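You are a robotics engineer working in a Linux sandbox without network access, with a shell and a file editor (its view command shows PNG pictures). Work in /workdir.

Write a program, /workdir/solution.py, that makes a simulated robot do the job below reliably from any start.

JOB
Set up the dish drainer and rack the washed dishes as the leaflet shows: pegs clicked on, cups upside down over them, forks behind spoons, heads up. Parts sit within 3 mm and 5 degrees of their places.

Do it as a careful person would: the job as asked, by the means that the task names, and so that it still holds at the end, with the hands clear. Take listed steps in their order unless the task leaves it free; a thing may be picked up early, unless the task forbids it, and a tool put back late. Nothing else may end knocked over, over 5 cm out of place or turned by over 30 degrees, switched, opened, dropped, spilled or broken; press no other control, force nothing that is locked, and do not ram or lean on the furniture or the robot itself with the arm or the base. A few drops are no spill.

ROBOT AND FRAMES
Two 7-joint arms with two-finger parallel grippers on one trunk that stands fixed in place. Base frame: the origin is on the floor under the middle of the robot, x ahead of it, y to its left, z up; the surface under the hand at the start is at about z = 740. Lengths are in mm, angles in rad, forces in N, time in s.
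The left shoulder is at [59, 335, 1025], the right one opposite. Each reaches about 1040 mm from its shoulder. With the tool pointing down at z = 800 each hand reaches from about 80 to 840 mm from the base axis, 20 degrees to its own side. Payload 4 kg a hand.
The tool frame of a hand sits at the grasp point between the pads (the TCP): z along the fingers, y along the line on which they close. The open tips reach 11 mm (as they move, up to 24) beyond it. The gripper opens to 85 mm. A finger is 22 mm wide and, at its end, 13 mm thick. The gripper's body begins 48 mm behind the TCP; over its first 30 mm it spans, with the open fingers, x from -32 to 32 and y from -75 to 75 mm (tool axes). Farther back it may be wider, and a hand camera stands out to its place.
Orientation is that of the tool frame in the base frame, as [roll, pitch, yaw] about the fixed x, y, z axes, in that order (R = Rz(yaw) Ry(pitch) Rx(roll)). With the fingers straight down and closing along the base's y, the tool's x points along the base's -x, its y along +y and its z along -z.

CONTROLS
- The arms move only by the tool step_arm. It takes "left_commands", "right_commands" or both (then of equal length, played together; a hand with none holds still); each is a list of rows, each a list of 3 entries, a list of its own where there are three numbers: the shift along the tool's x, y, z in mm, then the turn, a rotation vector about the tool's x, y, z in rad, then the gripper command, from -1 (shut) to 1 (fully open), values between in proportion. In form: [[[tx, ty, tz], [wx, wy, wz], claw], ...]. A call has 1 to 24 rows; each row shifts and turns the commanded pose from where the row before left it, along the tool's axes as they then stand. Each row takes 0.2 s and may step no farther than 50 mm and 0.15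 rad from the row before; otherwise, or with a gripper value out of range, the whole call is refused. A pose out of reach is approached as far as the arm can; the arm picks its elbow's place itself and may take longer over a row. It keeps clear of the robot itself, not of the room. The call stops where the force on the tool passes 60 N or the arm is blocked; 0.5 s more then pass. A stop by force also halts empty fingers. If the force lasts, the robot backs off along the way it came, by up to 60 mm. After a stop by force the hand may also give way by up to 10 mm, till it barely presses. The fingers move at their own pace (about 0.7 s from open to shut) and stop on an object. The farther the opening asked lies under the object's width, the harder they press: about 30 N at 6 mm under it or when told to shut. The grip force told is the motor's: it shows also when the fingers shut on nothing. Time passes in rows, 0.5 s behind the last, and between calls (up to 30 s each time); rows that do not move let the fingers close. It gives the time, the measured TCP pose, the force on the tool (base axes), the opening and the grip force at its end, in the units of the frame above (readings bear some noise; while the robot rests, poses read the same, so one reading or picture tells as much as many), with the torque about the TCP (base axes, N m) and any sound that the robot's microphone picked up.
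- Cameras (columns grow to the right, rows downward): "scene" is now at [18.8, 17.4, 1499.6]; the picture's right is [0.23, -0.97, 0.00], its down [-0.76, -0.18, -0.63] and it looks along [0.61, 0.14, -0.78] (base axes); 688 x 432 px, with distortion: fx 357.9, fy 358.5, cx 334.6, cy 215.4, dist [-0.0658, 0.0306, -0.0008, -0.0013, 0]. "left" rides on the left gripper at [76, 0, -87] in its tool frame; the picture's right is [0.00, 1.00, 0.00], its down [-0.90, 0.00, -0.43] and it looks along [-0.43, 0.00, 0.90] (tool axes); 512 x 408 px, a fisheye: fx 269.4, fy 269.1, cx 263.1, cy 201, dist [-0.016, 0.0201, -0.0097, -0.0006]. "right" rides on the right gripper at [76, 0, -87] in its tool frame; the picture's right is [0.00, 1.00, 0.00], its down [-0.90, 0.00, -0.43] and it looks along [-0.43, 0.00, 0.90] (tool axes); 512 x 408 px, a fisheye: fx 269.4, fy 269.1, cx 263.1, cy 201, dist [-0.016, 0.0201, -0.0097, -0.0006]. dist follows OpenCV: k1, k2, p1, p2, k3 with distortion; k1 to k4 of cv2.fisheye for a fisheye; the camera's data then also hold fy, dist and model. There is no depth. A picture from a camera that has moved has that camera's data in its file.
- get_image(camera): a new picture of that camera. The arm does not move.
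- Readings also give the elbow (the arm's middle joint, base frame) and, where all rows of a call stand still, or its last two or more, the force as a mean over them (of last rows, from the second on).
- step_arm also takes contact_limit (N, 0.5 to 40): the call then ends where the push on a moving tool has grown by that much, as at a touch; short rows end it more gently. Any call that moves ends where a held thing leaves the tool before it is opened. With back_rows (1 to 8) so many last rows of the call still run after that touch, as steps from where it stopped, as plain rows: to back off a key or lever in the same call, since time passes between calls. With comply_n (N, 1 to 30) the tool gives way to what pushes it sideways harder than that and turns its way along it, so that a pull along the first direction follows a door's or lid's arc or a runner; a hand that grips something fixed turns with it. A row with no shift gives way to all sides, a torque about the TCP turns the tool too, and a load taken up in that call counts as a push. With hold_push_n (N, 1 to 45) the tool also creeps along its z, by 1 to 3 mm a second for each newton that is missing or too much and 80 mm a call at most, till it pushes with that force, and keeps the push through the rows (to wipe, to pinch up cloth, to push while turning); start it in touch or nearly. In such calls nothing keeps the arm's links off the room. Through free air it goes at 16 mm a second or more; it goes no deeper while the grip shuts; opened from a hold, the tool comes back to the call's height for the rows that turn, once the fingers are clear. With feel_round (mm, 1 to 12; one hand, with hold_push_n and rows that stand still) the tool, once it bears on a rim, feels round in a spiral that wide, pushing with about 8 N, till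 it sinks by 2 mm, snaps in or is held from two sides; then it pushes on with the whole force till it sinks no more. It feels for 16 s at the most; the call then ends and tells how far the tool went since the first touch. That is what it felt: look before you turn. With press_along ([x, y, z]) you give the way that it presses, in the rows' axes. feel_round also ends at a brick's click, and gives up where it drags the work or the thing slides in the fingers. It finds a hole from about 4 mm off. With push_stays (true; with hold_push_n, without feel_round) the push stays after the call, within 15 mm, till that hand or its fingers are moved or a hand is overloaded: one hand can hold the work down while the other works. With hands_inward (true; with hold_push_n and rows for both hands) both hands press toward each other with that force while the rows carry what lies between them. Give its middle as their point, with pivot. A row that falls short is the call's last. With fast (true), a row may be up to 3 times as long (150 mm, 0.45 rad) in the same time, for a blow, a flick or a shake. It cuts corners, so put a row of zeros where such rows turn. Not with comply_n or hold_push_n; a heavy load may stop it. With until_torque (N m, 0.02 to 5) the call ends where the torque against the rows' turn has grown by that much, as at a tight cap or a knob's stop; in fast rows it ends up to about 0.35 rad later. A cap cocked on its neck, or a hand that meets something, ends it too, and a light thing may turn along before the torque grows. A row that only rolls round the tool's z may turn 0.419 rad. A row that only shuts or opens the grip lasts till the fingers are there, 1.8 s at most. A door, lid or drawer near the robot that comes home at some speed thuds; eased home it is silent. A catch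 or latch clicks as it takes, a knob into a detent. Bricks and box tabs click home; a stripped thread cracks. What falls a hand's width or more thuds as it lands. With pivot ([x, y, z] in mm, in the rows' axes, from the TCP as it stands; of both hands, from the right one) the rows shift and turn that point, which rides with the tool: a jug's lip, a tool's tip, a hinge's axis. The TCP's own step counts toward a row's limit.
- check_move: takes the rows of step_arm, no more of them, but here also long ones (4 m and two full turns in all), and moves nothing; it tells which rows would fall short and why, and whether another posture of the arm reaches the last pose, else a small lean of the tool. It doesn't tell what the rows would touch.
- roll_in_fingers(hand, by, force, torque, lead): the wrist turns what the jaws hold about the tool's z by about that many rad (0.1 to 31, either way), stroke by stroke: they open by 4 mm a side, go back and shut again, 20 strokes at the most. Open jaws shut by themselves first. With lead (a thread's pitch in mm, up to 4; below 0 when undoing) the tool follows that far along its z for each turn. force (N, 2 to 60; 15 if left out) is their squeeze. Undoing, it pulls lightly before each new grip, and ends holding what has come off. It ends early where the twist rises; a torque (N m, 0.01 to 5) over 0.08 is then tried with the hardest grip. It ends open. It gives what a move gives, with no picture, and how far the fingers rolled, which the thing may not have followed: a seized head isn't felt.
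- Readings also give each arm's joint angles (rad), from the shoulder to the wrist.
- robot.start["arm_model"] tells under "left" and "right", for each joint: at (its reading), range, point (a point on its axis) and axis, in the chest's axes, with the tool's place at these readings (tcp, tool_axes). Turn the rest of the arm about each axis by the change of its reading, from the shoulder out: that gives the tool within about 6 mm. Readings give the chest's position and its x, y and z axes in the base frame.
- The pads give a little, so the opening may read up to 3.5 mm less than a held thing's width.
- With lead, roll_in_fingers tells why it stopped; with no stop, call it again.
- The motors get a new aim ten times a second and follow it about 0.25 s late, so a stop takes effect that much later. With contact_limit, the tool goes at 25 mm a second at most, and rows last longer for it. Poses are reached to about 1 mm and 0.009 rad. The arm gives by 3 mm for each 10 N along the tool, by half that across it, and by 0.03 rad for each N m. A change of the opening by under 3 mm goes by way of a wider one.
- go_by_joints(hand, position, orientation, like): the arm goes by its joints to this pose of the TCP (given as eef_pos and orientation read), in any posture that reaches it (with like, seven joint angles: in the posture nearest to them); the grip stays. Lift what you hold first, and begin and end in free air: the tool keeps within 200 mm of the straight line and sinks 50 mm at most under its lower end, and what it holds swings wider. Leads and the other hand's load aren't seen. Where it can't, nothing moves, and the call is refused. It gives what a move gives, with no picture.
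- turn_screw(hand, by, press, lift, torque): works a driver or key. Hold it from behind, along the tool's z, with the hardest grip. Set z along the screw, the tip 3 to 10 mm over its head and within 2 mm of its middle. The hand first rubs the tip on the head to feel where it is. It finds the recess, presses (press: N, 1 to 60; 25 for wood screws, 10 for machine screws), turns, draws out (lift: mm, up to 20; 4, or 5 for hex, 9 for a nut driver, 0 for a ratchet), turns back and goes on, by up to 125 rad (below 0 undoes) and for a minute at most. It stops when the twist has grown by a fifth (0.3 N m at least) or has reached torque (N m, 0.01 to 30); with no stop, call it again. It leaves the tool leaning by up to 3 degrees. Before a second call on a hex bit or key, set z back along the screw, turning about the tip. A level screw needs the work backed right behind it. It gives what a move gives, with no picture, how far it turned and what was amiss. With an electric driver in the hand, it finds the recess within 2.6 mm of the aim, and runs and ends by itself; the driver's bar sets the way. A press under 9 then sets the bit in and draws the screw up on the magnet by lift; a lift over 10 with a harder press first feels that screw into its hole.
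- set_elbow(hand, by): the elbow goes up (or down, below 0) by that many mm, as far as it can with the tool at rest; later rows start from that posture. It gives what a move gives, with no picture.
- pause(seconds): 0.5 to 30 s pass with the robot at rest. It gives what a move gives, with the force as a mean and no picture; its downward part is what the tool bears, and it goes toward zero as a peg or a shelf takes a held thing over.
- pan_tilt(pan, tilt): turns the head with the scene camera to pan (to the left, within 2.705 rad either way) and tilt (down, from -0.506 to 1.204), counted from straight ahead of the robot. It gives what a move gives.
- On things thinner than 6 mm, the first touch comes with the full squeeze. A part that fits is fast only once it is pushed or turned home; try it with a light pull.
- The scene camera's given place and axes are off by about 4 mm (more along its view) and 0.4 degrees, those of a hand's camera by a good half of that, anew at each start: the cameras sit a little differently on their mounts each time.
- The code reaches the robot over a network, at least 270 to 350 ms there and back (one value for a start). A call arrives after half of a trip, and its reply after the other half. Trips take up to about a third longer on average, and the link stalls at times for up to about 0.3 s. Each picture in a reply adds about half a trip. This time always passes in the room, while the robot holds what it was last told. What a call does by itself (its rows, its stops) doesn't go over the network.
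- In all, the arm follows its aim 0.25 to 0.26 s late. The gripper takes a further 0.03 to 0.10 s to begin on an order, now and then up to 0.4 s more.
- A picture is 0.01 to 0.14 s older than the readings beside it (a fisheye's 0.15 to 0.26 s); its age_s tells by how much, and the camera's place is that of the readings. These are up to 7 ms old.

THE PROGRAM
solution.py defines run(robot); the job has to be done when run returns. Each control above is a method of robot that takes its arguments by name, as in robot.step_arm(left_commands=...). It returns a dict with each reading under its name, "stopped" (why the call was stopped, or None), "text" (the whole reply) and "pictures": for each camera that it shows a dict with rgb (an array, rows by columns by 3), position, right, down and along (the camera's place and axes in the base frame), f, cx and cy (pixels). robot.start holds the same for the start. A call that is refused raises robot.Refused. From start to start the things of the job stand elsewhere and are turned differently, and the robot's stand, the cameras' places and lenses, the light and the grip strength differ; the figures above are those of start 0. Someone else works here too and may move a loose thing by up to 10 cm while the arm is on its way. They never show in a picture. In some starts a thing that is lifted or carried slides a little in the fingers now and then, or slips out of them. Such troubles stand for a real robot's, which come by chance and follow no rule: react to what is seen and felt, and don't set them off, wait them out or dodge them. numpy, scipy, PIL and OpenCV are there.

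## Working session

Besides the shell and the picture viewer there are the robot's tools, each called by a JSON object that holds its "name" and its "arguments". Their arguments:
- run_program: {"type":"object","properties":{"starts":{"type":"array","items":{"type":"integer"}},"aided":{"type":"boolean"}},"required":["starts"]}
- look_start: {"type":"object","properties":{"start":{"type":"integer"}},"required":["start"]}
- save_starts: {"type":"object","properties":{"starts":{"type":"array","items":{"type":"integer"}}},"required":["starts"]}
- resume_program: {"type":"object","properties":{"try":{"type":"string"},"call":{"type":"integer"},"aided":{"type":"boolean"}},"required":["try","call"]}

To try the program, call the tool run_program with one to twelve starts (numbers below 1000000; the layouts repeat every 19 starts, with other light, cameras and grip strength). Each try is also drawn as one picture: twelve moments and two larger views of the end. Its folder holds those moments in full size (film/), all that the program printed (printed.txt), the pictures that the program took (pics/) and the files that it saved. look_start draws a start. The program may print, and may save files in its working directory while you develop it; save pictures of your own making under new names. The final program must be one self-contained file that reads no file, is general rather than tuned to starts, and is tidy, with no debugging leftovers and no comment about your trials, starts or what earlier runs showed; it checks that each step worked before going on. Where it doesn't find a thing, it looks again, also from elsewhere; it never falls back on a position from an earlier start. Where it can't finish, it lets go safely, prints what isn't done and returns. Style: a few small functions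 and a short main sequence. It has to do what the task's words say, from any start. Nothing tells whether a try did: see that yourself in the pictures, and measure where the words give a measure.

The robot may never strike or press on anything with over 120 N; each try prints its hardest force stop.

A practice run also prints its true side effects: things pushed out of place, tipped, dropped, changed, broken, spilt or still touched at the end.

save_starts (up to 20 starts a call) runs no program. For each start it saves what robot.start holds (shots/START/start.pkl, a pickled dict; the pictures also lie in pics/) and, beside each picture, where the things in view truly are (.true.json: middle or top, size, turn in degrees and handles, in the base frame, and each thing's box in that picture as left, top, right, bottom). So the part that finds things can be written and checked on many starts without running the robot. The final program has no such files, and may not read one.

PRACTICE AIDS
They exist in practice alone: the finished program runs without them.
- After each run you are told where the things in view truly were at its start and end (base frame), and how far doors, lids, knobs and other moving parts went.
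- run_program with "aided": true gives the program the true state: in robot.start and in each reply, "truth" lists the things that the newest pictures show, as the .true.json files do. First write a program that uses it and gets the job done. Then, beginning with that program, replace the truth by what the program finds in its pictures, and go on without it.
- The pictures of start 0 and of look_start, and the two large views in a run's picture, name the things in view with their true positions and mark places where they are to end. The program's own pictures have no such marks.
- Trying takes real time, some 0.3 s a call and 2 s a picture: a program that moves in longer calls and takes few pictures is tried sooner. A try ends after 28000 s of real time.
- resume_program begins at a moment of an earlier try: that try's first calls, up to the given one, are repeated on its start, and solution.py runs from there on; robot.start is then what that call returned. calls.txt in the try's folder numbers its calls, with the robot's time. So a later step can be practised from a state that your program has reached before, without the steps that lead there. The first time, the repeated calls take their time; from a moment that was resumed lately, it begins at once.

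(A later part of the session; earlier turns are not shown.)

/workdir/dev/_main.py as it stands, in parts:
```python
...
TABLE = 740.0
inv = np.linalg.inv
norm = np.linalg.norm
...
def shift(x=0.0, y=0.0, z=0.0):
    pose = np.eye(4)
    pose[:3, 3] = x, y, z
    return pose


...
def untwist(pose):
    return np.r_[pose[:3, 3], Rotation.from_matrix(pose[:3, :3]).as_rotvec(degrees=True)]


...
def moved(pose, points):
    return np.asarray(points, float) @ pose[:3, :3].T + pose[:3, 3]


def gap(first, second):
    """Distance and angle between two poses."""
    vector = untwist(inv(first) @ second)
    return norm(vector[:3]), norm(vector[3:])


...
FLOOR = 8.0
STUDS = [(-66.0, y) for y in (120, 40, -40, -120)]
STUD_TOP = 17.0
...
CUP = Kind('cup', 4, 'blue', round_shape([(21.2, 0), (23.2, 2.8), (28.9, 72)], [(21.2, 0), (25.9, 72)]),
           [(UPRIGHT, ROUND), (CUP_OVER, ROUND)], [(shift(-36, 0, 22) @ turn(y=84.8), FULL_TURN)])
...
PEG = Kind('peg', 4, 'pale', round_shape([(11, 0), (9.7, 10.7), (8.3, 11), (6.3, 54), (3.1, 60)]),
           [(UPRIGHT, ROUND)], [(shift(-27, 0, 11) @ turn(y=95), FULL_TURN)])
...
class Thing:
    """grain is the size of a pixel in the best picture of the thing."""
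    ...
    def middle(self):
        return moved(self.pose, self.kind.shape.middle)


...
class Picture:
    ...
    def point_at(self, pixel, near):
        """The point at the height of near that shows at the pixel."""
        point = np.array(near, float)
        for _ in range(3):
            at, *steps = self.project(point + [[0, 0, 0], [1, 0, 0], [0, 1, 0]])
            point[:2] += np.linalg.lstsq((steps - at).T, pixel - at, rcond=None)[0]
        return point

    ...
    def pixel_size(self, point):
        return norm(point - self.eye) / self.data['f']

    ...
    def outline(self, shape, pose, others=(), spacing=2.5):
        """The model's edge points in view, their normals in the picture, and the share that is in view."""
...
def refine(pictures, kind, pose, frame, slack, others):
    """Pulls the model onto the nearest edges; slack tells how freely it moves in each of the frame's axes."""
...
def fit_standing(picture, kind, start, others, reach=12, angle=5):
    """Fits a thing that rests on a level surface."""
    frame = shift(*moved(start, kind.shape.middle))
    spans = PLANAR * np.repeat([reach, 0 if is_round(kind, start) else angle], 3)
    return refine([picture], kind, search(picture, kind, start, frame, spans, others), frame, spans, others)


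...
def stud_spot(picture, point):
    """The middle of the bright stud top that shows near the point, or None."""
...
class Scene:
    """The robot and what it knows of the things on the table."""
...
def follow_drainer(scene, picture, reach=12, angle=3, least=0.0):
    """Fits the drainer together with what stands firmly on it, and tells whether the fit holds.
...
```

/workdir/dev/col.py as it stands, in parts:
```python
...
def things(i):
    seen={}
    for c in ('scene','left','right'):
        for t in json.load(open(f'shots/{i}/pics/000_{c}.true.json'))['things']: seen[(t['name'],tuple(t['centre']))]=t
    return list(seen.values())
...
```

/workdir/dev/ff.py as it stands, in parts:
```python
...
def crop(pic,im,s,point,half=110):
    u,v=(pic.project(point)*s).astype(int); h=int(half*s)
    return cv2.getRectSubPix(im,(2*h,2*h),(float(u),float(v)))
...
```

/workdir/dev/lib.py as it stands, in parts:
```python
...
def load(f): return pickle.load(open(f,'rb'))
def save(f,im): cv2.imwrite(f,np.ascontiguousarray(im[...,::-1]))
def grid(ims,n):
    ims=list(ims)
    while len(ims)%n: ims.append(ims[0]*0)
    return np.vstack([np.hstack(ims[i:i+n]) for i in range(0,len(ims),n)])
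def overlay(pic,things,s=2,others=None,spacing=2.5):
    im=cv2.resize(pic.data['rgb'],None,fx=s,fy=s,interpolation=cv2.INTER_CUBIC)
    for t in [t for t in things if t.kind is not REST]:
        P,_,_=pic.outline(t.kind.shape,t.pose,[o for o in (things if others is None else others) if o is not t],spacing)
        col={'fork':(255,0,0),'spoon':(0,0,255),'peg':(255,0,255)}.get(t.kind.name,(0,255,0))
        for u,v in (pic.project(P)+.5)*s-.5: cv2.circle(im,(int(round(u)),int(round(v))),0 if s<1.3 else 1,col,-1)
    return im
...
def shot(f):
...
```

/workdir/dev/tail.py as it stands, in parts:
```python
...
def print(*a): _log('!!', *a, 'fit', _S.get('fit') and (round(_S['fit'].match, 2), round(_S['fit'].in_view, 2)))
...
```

View /workdir/runs/024_start5/film.png

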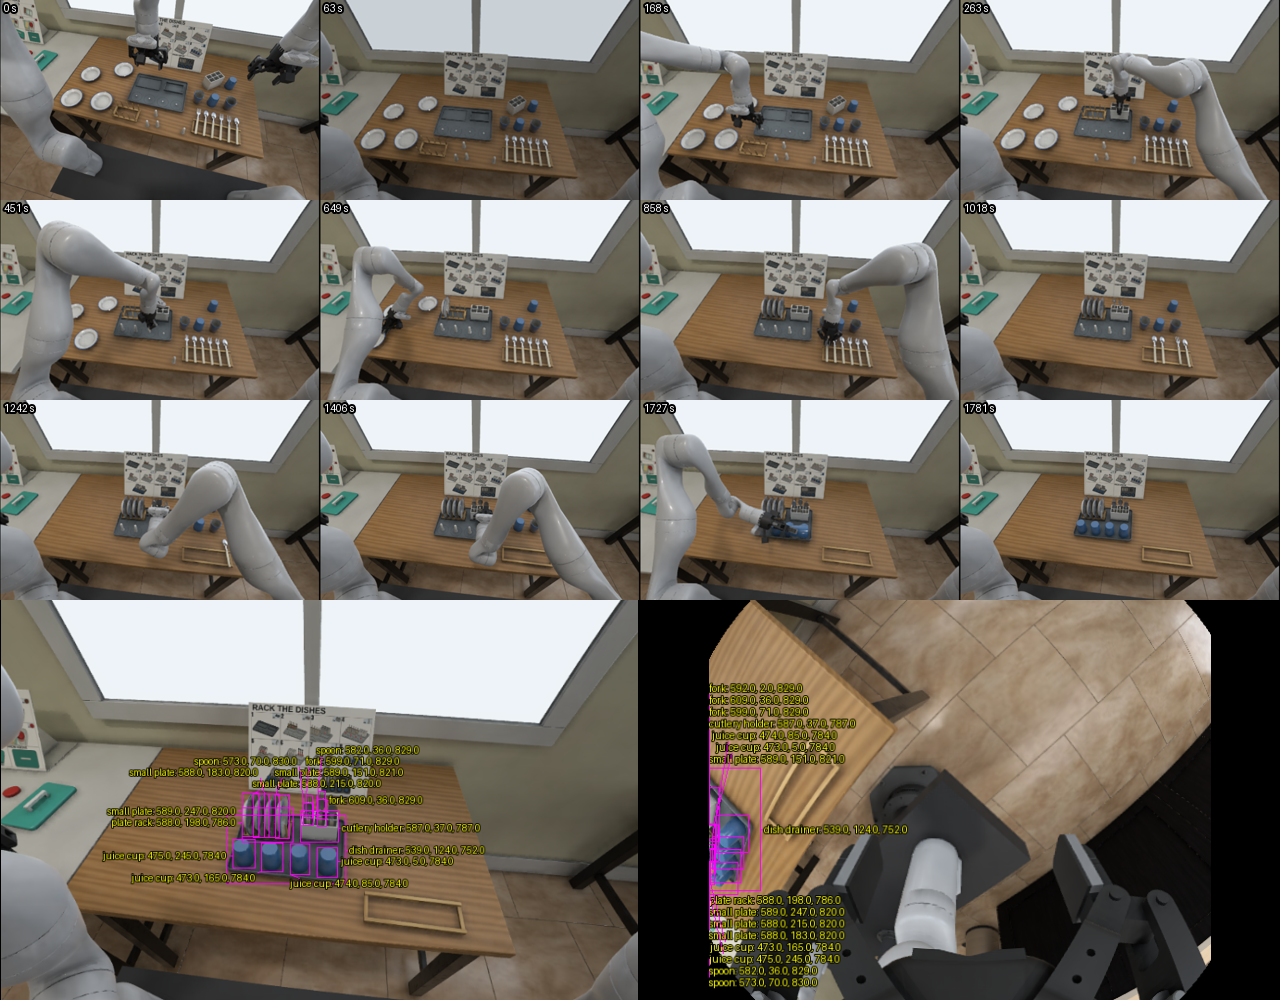

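```bash
cd /workdir && grep -v 'review\|  head\|checkpoint' runs/024_start5/log.txt | cut -c1-170 | sed 's/step_arm {.*}//' | awk 'NR>16' | head -150
```

```text
[95 273s]   host [-0.1 -0.1  0.  -0.   0.  -0. ] match 0.90 view 0.33 now [539.3 123.4] -0.34 2s
[95 273s]   place [ 0.5 -0.5 -0.  -0.  -0.   0.1] match 0.89 view 0.96 dr [-0.5  0.2  0.3]
[95 273s] PLAN peg@[384. 102. 770.] left grasp 0 cost 0.7  None 11s
[108 314s]   closed 14.7 of 14.5 slide [-0.3  0.  -0.5 -0.  -0.2  0. ] F [0.3 1.2 0.5]
[110 316s]   load [ 0.1  0.   0.  -0.   0.1 -0. ] match 0.93 view 0.30 open 14.7
[114 323s]   load [ 0.  0. -0. -0.  0. -0.] match 0.81 view 0.30 open 14.7
[114 323s]   host [ 0.1  0.   0.   0.  -0.  -0. ] match 0.78 view 0.35 now [539.3 123.4] -0.35 2s
[121 342s]    ~  ft hand): it sank and bears again, or is held from two sides ['heard: snap
[121 342s]   seat True calls 5 to [ 0.5  0.3 -0.1] 0.3deg F [-0.9 -0.6  0. ]
[125 348s]   host [ 0.1  0.   0.   0.  -0.  -0. ] match 0.84 view 0.41 now [539.4 123.4] -0.35 2s
[125 348s]   place [-0.  0.  0. -0. -0.  0.] match 0.72 view 1.00 dr [ 0.5  0.2 -0.1]
[125 348s] PLAN peg@[323.  81. 770.] left grasp 0 cost 0.8  None 8s
[137 378s]   closed 14.3 of 14.5 slide [-0.2  0.   0.1  0.  -0.1 -0. ] F [-0.1 -0.5  0.8]
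[139 379s]   load [ 0.1  0.   0.  -0.   0.1 -0. ] match 0.94 view 0.28 open 14.3
[143 386s]   load [ 0.  0.  0. -0.  0. -0.] match 0.87 view 0.28 open 14.3
[143 386s]   host [-0.  0.  0.  0.  0. -0.] match 0.78 view 0.44 now [539.4 123.5] -0.35 2s
[150 405s]    ~  ft hand): it sank and bears again, or is held from two sides ['heard: snap
[150 405s]   seat True calls 5 to [-0.4  0.5  0.2] 0.8deg F [ 0.4  0.7 -1.3]
[154 410s]   host [-0.   0.1  0.   0.   0.   0. ] match 0.75 view 0.51 now [539.4 123.5] -0.35 2s
[154 410s]   place [-0.  0.  0.  0. -0. -0.] match 0.70 view 1.00 dr [-0.2  0.3  0.2]
[154 410s] PLAN peg@[314. 134. 770.] left grasp 0 cost 1.2  None 5s
[168 437s]   closed 14.4 of 14.5 slide [ 0.4  0.  -0.4  0.   0.   0. ] F [ 0.9 -0.3  0.3]
[170 439s]   load [-0.  0. -0. -0.  0.  0.] match 0.92 view 0.29 open 14.4
[174 446s]   load [-0.  0. -0. -0.  0.  0.] match 0.84 view 0.29 open 14.4
[174 446s]   host [-0.1  0.   0.   0.  -0.  -0. ] match 0.74 view 0.60 now [539.3 123.6] -0.36 2s
[180 466s]    ~  ft hand): it sank and bears again, or is held from two sides ['heard: snap
[180 466s]   seat True calls 4 to [-0.5  2.  -0.2] 1.2deg F [ 1.9 -0.5 -1.6]
[184 471s]   host [-0.1  0.   0.   0.  -0.  -0. ] match 0.78 view 0.66 now [539.3 123.6] -0.36 2s
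[187 483s]   host [ 0.1  0.   0.  -0.   0.   0. ] match 0.85 view 0.96 now [539.3 123.7] -0.35 1s
[187 483s]   place [ 1.9  0.1  0.  -2.2 -2.6 -0. ] match 0.84 view 0.78 dr [-1.1  0.3 -0.1]
[187 483s] PLAN peg@[319. -57. 770.] right grasp 0 cost 1.4  None 5s
[197 517s]   closed 14.9 of 14.5 slide [-0.3  0.  -0.5  0.   0.   0. ] F [ 0.2  0.3 -0.2]
[199 519s]   load [ 0.1  0.   0.1 -0.   0.  -0. ] match 0.88 view 0.30 open 14.9
[203 526s]   load [ 0.1  0.   0.  -0.   0.  -0. ] match 0.75 view 0.30 open 14.9
[203 526s]   host [-0.  0.  0. -0.  0.  0.] match 0.70 view 0.27 now [539.3 123.7] -0.35 3s
[208 544s]    ~  ht hand): it sank and bears again, or is held from two sides ['heard: snap
[208 544s]   seat True calls 3 to [-0.5 -0.3 -0.2] 0.2deg F [-1.1 -0.4 -1.5]
[212 550s]   host [-0.  0.  0. -0.  0.  0.] match 0.74 view 0.32 now [539.3 123.7] -0.34 3s
[212 550s]   place [ 0. -0.  0.  0.  0. -0.] match 0.58 view 1.00 dr [-0.5 -0.2 -0.2]
[212 550s] PLAN plate@[389. 430. 751.] left grasp 1 cost 3.1  None 5s
[224 586s]   closed 5.7 of 4 slide [ 0.1 -0.   0.3  0.  -0.1 -0. ] F [-0.9 -0.7  2.2]
[226 587s]   load [0.  0.1 8.3 9.3 0.  0. ] match 0.87 view 0.62 open 3.9
[231 602s]   load [-0.  0. -0. -0. -0.  0.] match 0.91 view 0.62 open 3.9
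[231 602s]   host [ 0.1  0.  -0.  -0.   0.  -0. ] match 0.84 view 0.63 now [539.4 123.7] -0.34 2s
[237 616s]   seat True calls 2 to [-0.   0.4 -5.1] 0.5deg F [ 0.6 -0.3 -0.3]
[241 621s]   host [ 0.1 -0.1  0.   0.   0.  -0. ] match 0.81 view 0.50 now [539.4 123.6] -0.35 2s
[241 621s]   place [-0.1  1.   0.  -0.9  0.  -0. ] match 0.88 view 0.75 dr [ 0.1  0.1 -5.1]
[241 621s] PLAN plate@[368. 614. 751.] left grasp 1 cost 3.5  None 3s
[253 652s]   closed 6.3 of 4 slide [ 0.3 -0.  -0.3  0.  -0.   0. ] F [ 0.1 -0.9  2.5]
[255 653s]   load [-0.3  0.2 -7.2 11.6  0.   0. ] match 0.73 view 0.64 open 4.7
[260 669s]   load [-0.  0. -0.  0.  0.  0.] match 0.67 view 0.64 open 4.7
[260 669s]   host [ 0.  0.  0. -0.  0.  0.] match 0.85 view 0.58 now [539.5 123.6] -0.35 2s
[266 683s]   seat True calls 2 to [0.4 0.  9.3] 0.3deg F [-0.7  0.6  0.6]
[270 689s]   host [ 0.1  0.   0.   0.   0.  -0. ] match 0.78 view 0.51 now [539.5 123.6] -0.35 2s
[270 689s]   place [-0.1  2.1 -0.  -0.3  0.   0. ] match 0.85 view 0.82 dr [ 0.  -2.   9.2]
[270 689s] PLAN plate@[567. 591. 751.] left grasp 1 cost 3.7  None 3s
[284 717s]   closed 5.4 of 4 slide [ 0.  -0.   0.4  0.  -0.1  0. ] F [0.9 0.5 3.2]
[286 719s]   load [ 0.   0.1 -8.9 10.4  0.   0. ] match 0.63 view 0.62 open 3.8
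[290 732s]   load [-0.  -0.   0.   0.2 -0.   0. ] match 0.54 view 0.62 open 3.8
[290 732s]   host [ 0.1 -0.   0.  -0.   0.   0. ] match 0.83 view 0.57 now [539.6 123.6] -0.35 2s
[296 746s]   seat True calls 2 to [ 0.5 -0.  10. ] 0.1deg F [0.3 0.4 1.2]
[300 752s]   host [ 0.1 -0.   0.  -0.   0.   0. ] match 0.70 view 0.49 now [539.7 123.6] -0.34 2s
[300 752s]   place [ 0.   3.1 -0.   0.6  0.   0. ] match 0.87 view 0.83 dr [ 0.4 -3.2 10.1]
[300 752s] PLAN plate@[658. 391. 751.] left grasp 1 cost 3.8  None 1s
[311 777s]   closed 6.8 of 4 slide [ 0.5 -0.  -0.2  0.  -0.1 -0. ] F [ 0.7 -1.1  2.6]
[313 778s]   load [-2.6  0.1 -4.7 11.2  0.   0. ] match 0.41 view 0.62 open 4.8
[317 793s]   load [ 0.5 -0.1  8.5 -1.  -0.  -0. ] match 0.68 view 0.61 open 4.8
[317 793s]   host [ 0. -0.  0. -0.  0.  0.] match 0.82 view 0.57 now [539.7 123.6] -0.34 2s
[319 798s]   load [-0.  -0.   0.   0.1 -0.  -0. ] match 0.66 view 0.62 open 4.8
[319 798s]   host [ 0.  0.  0. -0.  0.  0.] match 0.82 view 0.45 now [539.7 123.6] -0.34 2s
[327 815s]   seat True calls 4 to [0.1 0.2 1.5] 0.2deg F [-0.2 -0.2 -0.1]
[331 821s]   host [-0.1 -0.   0.   0.  -0.  -0. ] match 0.80 view 0.41 now [539.7 123.6] -0.35 3s
[331 821s]   place [ 0.9  2.8 -0.  -1.2  0.   0. ] match 0.90 view 0.84 dr [-1.  -2.7  1.2]
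[331 821s] PLAN fork@[ 398. -123.  758.] right grasp 2 cost 6.8  None 2s
[342 858s]   closed 11.8 of 11.4 slide [ 0.   0.  -0.5 -0.  -0.   0. ] F [-0.2  0.3  0.5]
[344 860s]   load [-3.8  0.1  0.3 -0.1  1.4 -0. ] match 0.87 view 0.70 open 11.8
[348 871s]   load [-0.  0.  0. -0.  0. -0.] match 0.79 view 0.70 open 11.8
[348 871s]   host [-1.2 -0.7  0.  -0.  -0.   0.1] match 0.90 view 0.20 now [538.5 122.9] -0.28 2s
[357 891s]   seat True calls 4 to [ 0.3  0.4 -0.3] 0.1deg F [ 0.1 -0.2  1.5]
[361 897s]   host [ 0.   0.1  0.  -0.   0.   0. ] match 0.90 view 0.15 now [538.5 123. ] -0.27 4s
[361 897s]   place [-0.   0.  -0.  -0.1 -0.   0. ] match 0.76 view 0.44 dr [ 0.2  0.2 -0.3]
[361 897s] PLAN fork@[ 393. -250.  758.] right grasp 0 cost 6.8  None 1s
[372 933s]   closed 11.6 of 11.4 slide [-0.2 -0.   0.3  0.  -0.2  0. ] F [-0.3  0.6 -0.2]
[374 934s]   load [-3.7 -0.   6.6  0.  -1.5  0. ] match 0.79 view 0.71 open 11.6
[378 946s]   load [ 0.  0.  0. -0.  0. -0.] match 0.67 view 0.70 open 11.6
[378 946s]   host [ 0.1 -0.   0.   0.   0.   0. ] match 0.91 view 0.19 now [538.6 123. ] -0.27 2s
[387 966s]   seat True calls 4 to [-0.7  0.  -2.5] 0.4deg F [-0.4  0.   0.8]
[391 971s]   host [-0.  0. -0.  0. -0.  0.] match 0.90 view 0.15 now [538.5 123. ] -0.26 2s
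[391 971s]   place [ 0.  -0.   0.   0.3 -4.7  0. ] match 0.89 view 0.45 dr [ 5.9  0.4 -2.1]
[391 971s] PLAN fork@[ 393. -292.  758.] right grasp 0 cost 6.7  None 1s
[402 1002s]   closed 12.0 of 11.4 slide [-0.5 -0.   0.6 -0.  -0.   0. ] F [ 0.1  0.7 -0.5]
[404 1004s] !! Trying again: the fork does not sit in the fingers as it should. fit ((0.25), (0.29))
[404 1004s] CLEAR [(None, 12.0, ([ 199.9,  559.8, 1080.1])), ('fork', 0.0, ([ 416.2, -292.6,  819.2]))]
[405 1006s]    ~  stopped in row 1 (right hand): the held thing left the tool [] (([-375.5,  523.6,  222.3]), ([-0.5,  0.2,  0.3]))
[417 1042s] FALLEN fork near [ 393. -292.  798.] -> ('fork@[ 398. -294.  758.]', 'up', [-1.0, 0.0, 0.0]) 15s
[417 1042s] survey 23 38s
[417 1042s] PLAN fork@[ 398. -294.  758.] right grasp 0 cost 6.5  None 1s
[427 1079s]   closed 11.9 of 11.4 slide [ 0.5 -0.  -0.1  0.  -0.  -0. ] F [-0.5 -0.5 -0.5]
[429 1080s]   load [ 0.6  0.2 -0.5 -0.1  1.9 -0. ] match 0.91 view 0.63 open 11.9
[433 1092s]   load [ 0.  0.  0. -0.  0. -0.] match 0.74 view 0.63 open 11.9
[433 1092s]   host [ 0.1  0.   0.  -0.   0.   0. ] match 0.85 view 0.27 now [538.6 123.1] -0.26 2s
[440 1110s]   seat True calls 2 to [ 0.2 -0.2  2. ] 0.5deg F [0.3 0.2 0.6]
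[444 1115s]   host [-0.1 -0.  -0.   0.  -0.  -0. ] match 0.92 view 0.17 now [538.5 123. ] -0.27 4s
[444 1115s]   place [-0.   0.   0.  -0.1 -6.7  0. ] match 0.85 view 0.53 dr [ 9.4 -0.   2.5]
[444 1115s] PLAN spoon@[ 395. -209.  758.] right grasp 0 cost 6.9  None 2s
[455 1147s]   closed 12.0 of 11.4 slide [-0.2 -0.   0.5  0.  -0.1  0. ] F [ 0.8 -0.6 -0.1]
[457 1149s]   load [-0.  0. -0. -0.  0. -0.] match 0.82 view 0.67 open 12.0
[461 1160s]   load [ 0.  0.  0. -0.  0. -0.] match 0.74 view 0.67 open 12.0
[461 1160s]   host [ 0.  0.  0. -0. -0.  0.] match 0.89 view 0.27 now [538.6 123.1] -0.27 2s
[468 1178s]   seat True calls 2 to [0.6 0.4 2.3] 0.3deg F [0.4 0.7 1. ]
[472 1183s]   host [ 0.   0.1  0.  -0.   0.   0. ] match 0.85 view 0.24 now [538.6 123.1] -0.26 3s
[472 1183s]   place [ 0.  -0.   0.   0.2  0.   0. ] match 0.69 view 0.45 dr [0.6 0.5 2.3]
[472 1183s] PLAN spoon@[ 396. -167.  758.] right grasp 0 cost 7.1  None 1s
[484 1215s]   closed 12.2 of 11.4 slide [ 0.3 -0.   0.2 -0.  -0.  -0. ] F [-0.1 -1.   0.8]
[486 1216s]   load [-0.  0. -0. -0. -0.  0.] match 0.80 view 0.68 open 12.2
[490 1227s]   load [ 0.  0. -0. -0. -0. -0.] match 0.72 view 0.68 open 12.2
[490 1227s]   host [ 0.1 -0.   0.   0.   0.   0. ] match 0.89 view 0.26 now [538.6 123.1] -0.26 2s
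[497 1244s]   seat True calls 2 to [1.1 0.1 1.9] 0.3deg F [ 0.9 -0.1  0.8]
[501 1250s]   host [-0.  0. -0.  0. -0. -0.] match 0.87 view 0.24 now [538.6 123.1] -0.26 3s
[501 1250s]   place [-0.  -0.   0.   0.3  6.9  0. ] match 0.72 view 0.38 dr [-8.1  0.5  2.6]
[501 1250s] PLAN spoon@[ 392. -332.  758.] right grasp 0 cost 6.8  None 1s
[514 1282s]   closed 12.0 of 11.4 slide [ 0.1 -0.  -0.6 -0.   0.3  0. ] F [-0.4  0.7  0.3]
[516 1284s] !! Trying again: the spoon does not sit in the fingers as it should. fit ((0.28), (0.19))
[516 1284s] CLEAR [(None, 84.8, ([ 200.1,  559.8, 1080.1])), ('spoon', 0.0, ([ 413.1, -333.6,  818.8]))]
[517 1286s]    ~  stopped in row 1 (right hand): the held thing left the tool [] (([-352.7,  523.4,  228.8]), ([ 0.3, -0.7,  0.6]))
[529 1319s] FALLEN fork near [ 391. -333.  799.] -> ('spoon@[ 383. -343.  755.]', 'up', [-0.99, 0.0, 0.14]) 16s
[529 1319s] survey 23 37s
[529 1319s] PLAN spoon@[ 383. -343.  755.] right grasp 0 cost 7.4  None 1s
[539 1355s]   closed 12.3 of 11.4 slide [ 0.1 -0.   0.3 -0.  -0.1 -0. ] F [-0.1  0.8  0.4]
[541 1356s]   load [ 3.4 -0.  -2.1  0.  -6.4  0.1] match 0.72 view 0.68 open 12.3
[548 1375s]   load [-0.9  0.1  0.3 -0.   1.  -0. ] match 0.82 view 0.68 open 12.1
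[548 1375s]   host [-0. -0. -0.  0. -0. -0.] match 0.92 view 0.22 now [538.6 123.1] -0.27 2s
[559 1406s]   seat True calls 3 to [-0.4  0.7  3.1] 0.2deg F [1.2 0.7 0.4]
[563 1412s]   host [-0.1  0.  -0.   0.  -0.  -0. ] match 0.91 view 0.22 now [538.5 123.1] -0.28 3s
[563 1412s]   place [ 0. -0.  0.  0.  0.  0.] match 0.75 view 0.45 dr [-0.3  0.8  3.1]
[563 1412s] PLAN cup@[ 539. -198.  776.] right grasp 1 cost 0.6  None 5s
[575 1444s]   closed 50.2 of 51 slide [-0.2  0.  -0.1  0.   0.3  0. ] F [ 0.3 -1.   0.2]
[577 1446s]   load [ 0.1  0.   0.1 -0.   0.  -0. ] match 0.66 view 0.92 open 50.2
[581 1464s]   load [ 0.1  0.   0.1 -0.   0.1 -0. ] match 0.66 view 0.92 open 50.2
[581 1464s]   host [ 1.   1.6  0.   0.   0.  -0.1] match 0.84 view 0.37 now [539.5 124.7] -0.36 3s
[586 1476s]   seat True calls 3 to [-0.1 -0.7  0. ] 0.3deg F [ 0.2 -0.7  0.6]
[590 1482s]   host [-0. -0. -0.  0. -0.  0.] match 0.72 view 0.37 now [539.5 124.7] -0.36 2s
[590 1482s]   place [ 0.  -0.1  0.  -0.  -0.   0. ] match 0.76 view 0.83 dr [-0.1 -0.5  0. ]
[590 1482s] PLAN cup@[ 693. -303.  776.] right grasp 2 cost 0.6  None 5s
[602 1510s]   closed 51.6 of 51 slide [ 0.2  0.  -0.2 -0.   0.2 -0. ] F [ 0.7 -0.3 -0.7]
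[604 1512s]   load [ 0.  0.  0.  0. -0.  0.] match 0.52 view 0.67 open 51.6
[608 1523s]   load [-0.  0. -0.  0.  0.  0.] match 0.56 view 0.67 open 51.6
[608 1523s]   host [ 0.  -0.1 -0.  -0.  -0.  -0. ] match 0.75 view 0.34 now [539.5 124.7] -0.37 3s
[612 1535s]   seat True calls 2 to [ 0.6 -0.6  0.3] 0.4deg F [0.6 0.3 0. ]
[616 1541s]   host [-0. -0.  0.  0. -0.  0.] match 0.73 view 0.38 now [539.5 124.6] -0.36 3s
```

```bash
cd /workdir && cat > /tmp/cupl.py <<'E'
import sys; sys.path.insert(0,'dev')
from lib import *
from ff import crop
ims=[]
for f in ('p0159','p0161','p0177','p0179','p0181','p0184'):
    p=shot(f'runs/024_start1/{f}.pkl'); t=Thing(CUP,shift(541,-147,TABLE))
    others=[o for o in p.things if norm(o.middle-t.middle)>20]
    fit=fit_standing(p,CUP,t.pose,others,14,8)
    print(f,fit.match,fit.in_view,gap(fit.pose,t.pose),p.pixel_size(t.middle), refine([p],CUP,t.pose,t.pose,np.zeros(6),others).match)
    ims.append(np.vstack([cv2.resize(crop(p,im,3,t.middle,70),(260,260)) for im in (overlay(p,[],3),overlay(p,[t],3,others,4))]))
save('out/a.png',np.hstack(ims))
E
python /tmp/cupl.py
```

```text
p0159 0.5191645840571486 0.8492063492063492 (np.float64(1.0648976562070742), np.float64(1.768603406319116e-09)) 0.7894564620152439 0.321240410003166
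p0161 0.380065464915405 0.6446886446886447 (np.float64(1.0845194399094342), np.float64(1.993081545767406e-09)) 0.730013610079545 0.2921048461759201
p0177 0.6913726941096004 1.0 (np.float64(0.4237028484790348), np.float64(1.3495196210559602e-09)) 1.2045696242461859 0.6967045104726258
p0179 0.6655374718611714 1.0 (np.float64(0.5600677877590714), np.float64(6.218693734411474e-10)) 1.2066109861482086 0.6349251137283343
p0181 0.6654777120470728 1.0 (np.float64(1.1195982635109984), np.float64(1.3849702426451349e-09)) 1.2041343209653448 0.6636555731346738
p0184 0.5547115899770771 0.8379446640316206 (np.float64(0.971261432423909), np.float64(6.843092407583219e-10)) 0.782879969389855 0.3828868250849416
```

View /workdir/out/a.png

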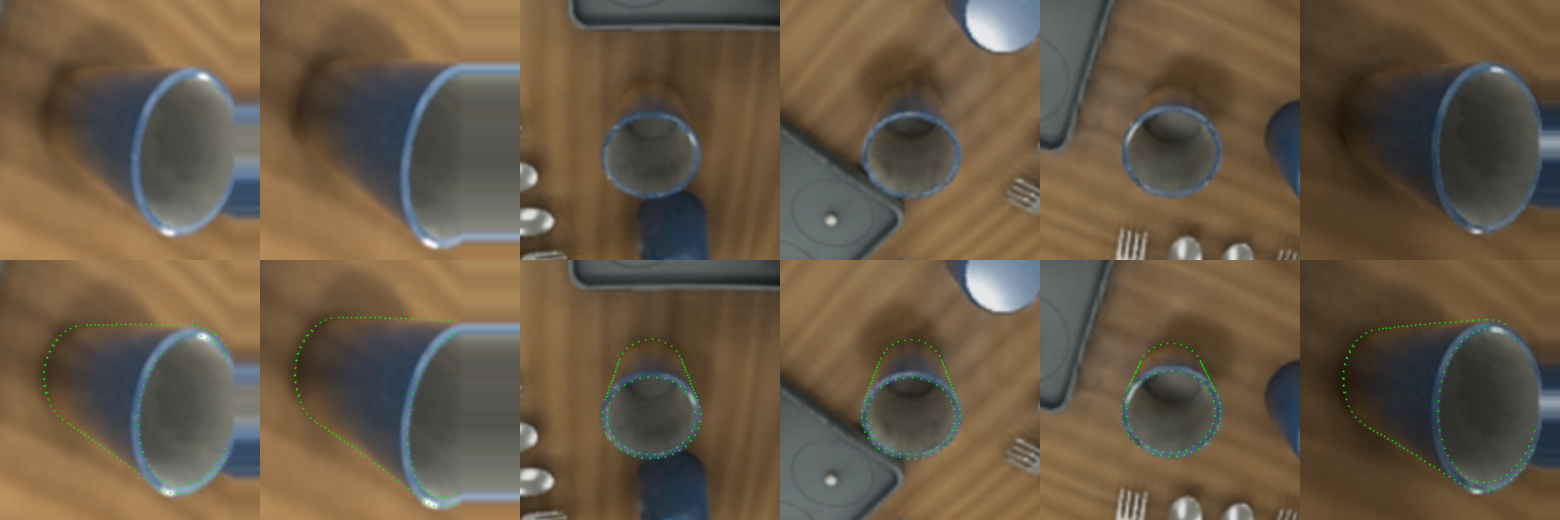

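```bash
cd /workdir && sed -n '112,122p' runs/024_start1/calls.txt | cut -c1-300; grep -h -B1 -A1 'hold_push' runs/01[0-9]_start2/printed.txt runs/02[01]*/log.txt runs/02[01]*/printed.txt 2>/dev/null | cut -c1-260 | head -60
```

```text
112 320.5 s go_by_joints
113 322.0 s step_arm
114 322.4 s get_image
115 327.6 s step_arm
116 329.3 s step_arm
117 330.5 s step_arm
118 332.0 s step_arm
119 341.4 s step_arm
120 341.7 s get_image
121 345.4 s step_arm
122 347.2 s step_arm
[48 161s]    ~ step_arm {'contact_limit': 5} stopped in row 2 (left hand): the force on the tool changed by as much as was asked; the commanded pose now lies on the row's line, as far along as the tool got []
[49 178s]    ~ step_arm {'hold_push_n': 8, 'feel_round': 4, 'press_along': array([-0.2,  0. ,  1. ])} None []
time_s: 178.3
--
[99 287s]    ~ step_arm {'contact_limit': 5} stopped in row 1 (left hand): the force on the tool changed by as much as was asked; the commanded pose now lies on the row's line, as far along as the tool got []
[100 294s]    ~ step_arm {'hold_push_n': 20, 'feel_round': 4, 'press_along': array([-0.,  0.,  1.])} stopped in row 3 (left hand): it sank and bears again, or is held from two sides; the commanded pose is now the measured one ['heard: snap', 'stopped in row 3 
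time_s: 293.7
--
[124 332s]    ~ step_arm {'contact_limit': 5} hand): the force on the tool changed by as much as was asked [] (array([ 0.1, -0.1,  4.8]), array([-0.6, -1.1, -1.6]))
[125 335s]    ~ step_arm {'hold_push_n': 20, 'feel_round': 4, 'press_along': array([0., 0., 1.])} ft hand): it sank and bears again, or is held from two sides ['heard: snap'] (array([-0.4, -0.1, -0. ]), array([-0.3,  0.9, -0.5]))
[125 335s]   seat from [ 0.6  0.1 12.9] to [-0.5 -0.1 -0. ] 0.2deg F [-0.3  0.9 -0.5]
--
[148 374s]    ~ step_arm {'contact_limit': 5} hand): the force on the tool changed by as much as was asked [] (array([ 0.5, -1. ,  4.6]), array([ 0.5, -0.2, -4.2]))
[149 380s]    ~ step_arm {'hold_push_n': 20, 'feel_round': 4, 'press_along': array([-0., -0.,  1.])} ft hand): it sank and bears again, or is held from two sides ['heard: snap'] (array([ 0.4, -0.1,  0.2]), array([-0.8,  0.7,  0. ]))
[149 380s]   seat from [ 0.3 -0.6 11.6] to [ 0.4 -0.1  0.2] 1.0deg F [-0.8  0.7  0. ]
--
[170 420s]    ~ step_arm {'contact_limit': 5} hand): the force on the tool changed by as much as was asked [] (array([-0.5,  0.1,  4.8]), array([ 0.2, -0.7, -2.7]))
[171 427s]    ~ step_arm {'hold_push_n': 20, 'feel_round': 4, 'press_along': array([-0.3, -0. ,  1. ])} ft hand): it sank and bears again, or is held from two sides ['heard: snap'] (array([ 0.6, -0.4,  0.1]), array([ 0.1,  1.4, -0.6]))
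[171 427s]   seat from [ 0.3  0.3 11.6] to [ 0.6 -0.4  0.1] 0.8deg F [ 0.1  1.4 -0.6]
--
[102 272s]   host [ 0.  -0.1  0.   0.  -0.  -0. ] match 0.79 view 0.55 now [736.5 194.1] -0.38 1s
[107 291s]    ~ step_arm {'hold_push_n': 20, 'feel_round': 4, 'press_along': ([-0.1, -0. ,  1. ])} ft hand): it sank and bears again, or is held from two sides [] (([-3.6, -3.6, -2.3]), ([-1. ,  0.4, -0.1]))
[107 291s]   seat False calls 3 to [-3.6 -3.6 -2.8] 1.9deg F [-1.   0.4 -0.1]
--
[145 375s]   host [ 0.5  0.2  0.  -0.  -0.   0.2] match 0.85 view 0.50 now [707.5 212.4] 4.83 2s
[152 396s]    ~ step_arm {'hold_push_n': 20, 'feel_round': 4, 'press_along': ([-0.1,  0. ,  1. ])} ft hand): it sank and bears again, or is held from two sides ['heard: snap'] (([-6.4, -0.3, -1.8]), ([-0.9, -0.8, -0.2]))
[152 396s]   seat True calls 5 to [-6.4 -0.3 -2.3] 1.6deg F [-0.9 -0.8 -0.2]
--
[175 447s]   host [-0. -0. -0. -0. -0.  0.] match 0.68 view 0.55 now [707.4 212.4] 4.82 3s
[181 468s]    ~ step_arm {'hold_push_n': 20, 'feel_round': 4, 'press_along': ([-0.2, -0. ,  1. ])} ft hand): it sank and bears again, or is held from two sides ['heard: snap'] (([-5.8, -4.1, -1.3]), ([-1.2,  1.2,  0.3]))
[181 468s]   seat True calls 4 to [-5.8 -4.1 -1.7] 0.7deg F [-1.2  1.2  0.3]
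--
[199 506s]   host [-0.7  1.1 -0.   0.  -0.  -0.2] match 0.68 view 0.45 now [706.6 213.5] 4.65 2s
[206 527s]    ~ step_arm {'hold_push_n': 20, 'feel_round': 4, 'press_along': ([ 0.1, -0. ,  1. ])} ft hand): it sank and bears again, or is held from two sides ['heard: snap'] (([-0.3, -1.3,  0.4]), ([-0.2, -1.9,  0.3]))
[206 527s]   seat True calls 5 to [-0.3 -1.2 -0. ] 0.6deg F [-0.2 -1.9  0.3]
--
[227 565s]   host [-0.1  0.1  0.  -0.  -0.  -0. ] match 0.64 view 0.47 now [706.5 213.6] 4.64 3s
[234 585s]    ~ step_arm {'hold_push_n': 20, 'feel_round': 4, 'press_along': ([0., 0., 1.])} ft hand): it sank and bears again, or is held from two sides ['heard: snap'] (([ 0.1, -1.2,  1.2]), ([-0.4, -0.1, -0.6]))
[234 585s]   seat True calls 5 to [ 0.1 -1.2  0.8] 0.7deg F [-0.4 -0.1 -0.6]
--
[130 380s]   host [-1.1  0.6  0.   0.  -0.  -0.2] match 0.77 view 0.38 now [591.4 141.9] -0.32 2s
[137 398s]    ~ step_arm {'hold_push_n': 20, 'feel_round': 4, 'press_along': ([0.1, 0. , 1. ])} ft hand): it sank and bears again, or is held from two sides ['heard: snap'] (([-0.6,  1.1, -1.4]), ([-1. ,  0.6, -1.3]))
[137 398s]   seat True calls 5 to [-0.8  1.1 -1.4] 0.4deg F [-1.   0.6 -1.3]
--
[155 434s]   host [-0.1  0.   0.   0.   0.   0. ] match 0.60 view 0.41 now [591.4 142. ] -0.31 2s
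[161 453s]    ~ step_arm {'hold_push_n': 20, 'feel_round': 4, 'press_along': ([-0., -0.,  1.])} ft hand): it sank and bears again, or is held from two sides ['heard: snap'] (([-0.6, -1.2, -0.7]), ([ 0.3, -0.5, -1.4]))
[161 453s]   seat True calls 4 to [-0.8 -1.2 -0.8] 2.2deg F [ 0.3 -0.5 -1.4]
--
[221 587s]   host [ 0.  -0.1  0.   0.   0.  -0. ] match 0.67 view 0.54 now [592. 142.] -0.04 4s
[226 605s]    ~ step_arm {'hold_push_n': 20, 'feel_round': 4, 'press_along': ([0., 0., 1.])} ft hand): it sank and bears again, or is held from two sides ['heard: snap'] (([ 1.2, -0.1,  0.1]), ([-1.8, -0.5, -0.7]))
[226 605s]   seat True calls 3 to [ 1.  -0.1  0.1] 0.5deg F [-1.8 -0.5 -0.7]
--
[105 313s]   host [-0.1 -0.1  0.  -0.   0.  -0. ] match 0.78 view 0.30 now [539.3 123.3] -0.43 2s
[112 331s]    ~ step_arm {'hold_push_n': 20, 'feel_round': 4, 'press_along': ([0., 0., 1.])} ft hand): it sank and bears again, or is held from two sides ['heard: snap'] (([0.3, 0.2, 1.5]), ([-0.2,  0.3, -0.7]))
[112 331s]   seat True calls 5 to [0.5 0.1 1.7] 0.4deg F [-0.2  0.3 -0.7]
--
[131 362s]   host [ 0.  0.  0.  0. -0. -0.] match 0.68 view 0.51 now [539.3 123.3] -0.43 2s
[137 380s]    ~ step_arm {'hold_push_n': 20, 'feel_round': 4, 'press_along': ([ 0., -0.,  1.])} ft hand): it sank and bears again, or is held from two sides ['heard: snap'] (([0.8, 1.1, 0.6]), ([ 0. ,  0.4, -0.6]))
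[137 380s]   seat True calls 4 to [0.9 1.  0.8] 1.1deg F [ 0.   0.4 -0.6]
--
```

```bash
cd /workdir && cat > dev/pegs.py <<'E'
from lib import *
run=sys.argv[1]
pics=[shot(f) for f in sorted(glob.glob(run+'/p[01]*.pkl')) if load(f)['side']!='scene']
ims=[]
for x,y in STUDS:
    use=[]
    for p in pics:
        tray=p.things[0] if p.things else None
        if not tray: continue
        goal=tray.pose@shift(x,y,FLOOR)
        t=[t for t in p.things if t.kind is PEG and t.placed and norm(t.pose[:3,3]-goal[:3,3])<10]
        if not t or any(c.kind is CUP and norm(c.middle-t[0].middle)<70 for c in p.things): continue
        if use and gap(goal,g0)[0]>5: break
        if p.pixel_size(t[0].middle)<1.35 and p.outline(PEG.shape,goal,[o for o in p.things if o is not t[0]])[2]>0.9: use.append(p); g0=goal; last=t[0],p.things
    if len(use)<2: print(x,y,'few',len(use)); continue
    use=sorted(use,key=lambda p:p.pixel_size(g0[:3,3]))[:8]
    others=[]
    pose=g0
    for _ in range(3): fit=refine(use,PEG,pose,g0,np.array([2,2,1,6,6,0.]),others); pose=fit.pose
    v=untwist(inv(g0)@fit.pose); print((x,y),len(use),v,f'tilt {norm(v[3:5]):.1f} match {fit.match:.2f}')
E
python dev/pegs.py runs/024_start5; python dev/pegs.py runs/024_start1;  python dev/pegs.py runs/021_start0; python dev/pegs.py runs/021_start3
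```

```text
(-66.0, 120) 8 [-0.14  0.32  0.89  1.13  0.55  0.  ] tilt 1.3 match 0.84
(-66.0, 40) 7 [-0.18 -0.44  0.54  0.65 -0.22 -0.  ] tilt 0.7 match 0.86
(-66.0, -40) 6 [-0.29 -1.29  0.9  -1.66 -0.84 -0.  ] tilt 1.9 match 0.80
(-66.0, -120) 4 [-0.54  0.98  0.91  2.03  1.08  0.  ] tilt 2.3 match 0.79
(-66.0, 120) 8 [-0.77  0.15  2.33 -4.98 -0.43  0.06] tilt 5.0 match 0.86
(-66.0, 40) 8 [-1.22  0.79  0.46  1.07  0.22 -0.  ] tilt 1.1 match 0.89
-66.0 -40 few 0
-66.0 -120 few 0
(-66.0, 120) 8 [-2.65 -1.32  0.74 -5.07  4.66 -0.03] tilt 6.9 match 0.81
(-66.0, 40) 8 [-0.5  -1.21  0.74 -0.06  1.65 -0.  ] tilt 1.7 match 0.82
-66.0 -40 few 1
-66.0 -120 few 0
(-66.0, 120) 5 [0.01 0.07 1.26 0.82 0.86 0.  ] tilt 1.2 match 0.76
(-66.0, 40) 6 [-0.16 -0.12  1.19  0.95  0.38 -0.  ] tilt 1.0 match 0.79
-66.0 -40 few 0
-66.0 -120 few 0
```

```bash
cd /workdir && cat > /tmp/st.py <<'E'
import sys; sys.path.insert(0,'dev')
from lib import *
from ff import crop
ims=[]
for run in ('024_start1','024_start5','021_start0','021_start3','021_start5','021_start7'):
  for f in sorted(glob.glob(f'runs/{run}/p0*.pkl')):
    d=load(f)
    if d['side']=='scene' or 'put' not in d['where']: continue
    p=shot(f)
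    if not p.load or p.load.kind is not PEG: continue
    tray=p.things[0]
    sc=Scene.__new__(Scene); sc.things=p.things
    before=tray.pose; follow_drainer(sc,p)
    out=[]
    for x,y in STUDS:
        top=moved(tray.pose,(x,y,STUD_TOP))
        if any(t.kind is PEG and t.placed and norm(t.middle[:2]-top[:2])<10 for t in p.things): continue
        px=stud_spot(p,top)
        mine=norm(top[:2]-p.load.middle[:2])<15
        out.append(('*' if mine else '')+str(None if px is None else (p.point_at(px,top)-top)[:2].round(1)))
        if mine: ims.append(cv2.resize(crop(p,overlay(p,[p.load,tray],3,p.things,4),3,top,45),(200,200)))
    print(f[5:],tray.pose[:2,3],*out)
save('out/a.png',grid(ims,7))
E
python /tmp/st.py
```

```text
024_start1/p0114.pkl [593.54  82.47] *None [-0.1 -1.6] None None
024_start1/p0143.pkl [595.11  81.59] *None None [-1.   0.9]
024_start5/p0114.pkl [539.35 123.42] *None [ 0.3 -0.1] [ 0.7 -0.3] [ 0.5 -0.3]
024_start5/p0143.pkl [539.41 123.47] *None [ 0.1 -0.3] [ 0.  -0.2]
024_start5/p0174.pkl [539.34 123.57] *None [-0.   0.2]
024_start5/p0203.pkl [539.31 123.66] *None
021_start0/p0100.pkl [736.46 194.21] *None [ 0.  -0.3] None None
021_start0/p0102.pkl [736.48 194.11] *None None None None
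021_start0/p0111.pkl [736.48 194.11] *None None None None
021_start0/p0143.pkl [707.3  212.19] *[-3.3 -4.4] [-0.6 -0.3] [-0.7  0. ] None
021_start0/p0145.pkl [707.09 212.27] *None [-0.4 -0.7] None [-0.  -0.7]
021_start0/p0173.pkl [707.45 212.45] *None [-0.5 -1. ] None
021_start0/p0175.pkl [707.43 212.42] *None None None
021_start0/p0199.pkl [706.58 213.49] *None [ 0.9 -2.3]
021_start0/p0227.pkl [706.53 213.56] *None
021_start3/p0130.pkl [591.42 141.94] *None [ 0.2 -0.8] None None
021_start3/p0155.pkl [591.36 141.98] *None [ 0.1 -0.3] [ 0.1 -0.3]
021_start3/p0180.pkl [591.33 141.91] *None [ 0.1 -0.5]
021_start3/p0182.pkl [592.  142.1] *None [-0.5  0. ]
021_start3/p0184.pkl [591.96 142.06] *None [-0.6 -0.4]
021_start3/p0186.pkl [591.91 142.07] *None [-0.6  0.1]
021_start3/p0188.pkl [591.89 142.06] *None [-0.7 -0.5]
021_start3/p0190.pkl [591.92 142.04] *None [-0.5  0.1]
021_start3/p0221.pkl [591.95 141.98] *None [-0.6 -0.1]
021_start5/p0105.pkl [539.3 123.3] *None [-0.1 -0.5] [-0.1 -0.4] None
021_start5/p0131.pkl [539.33 123.29] *None [-0.  -0.4] [ 0.1 -0.2]
021_start5/p0156.pkl [539.25 123.35] *None [-0.2 -0.4]
021_start5/p0188.pkl [539.44 123.3 ] *None
```

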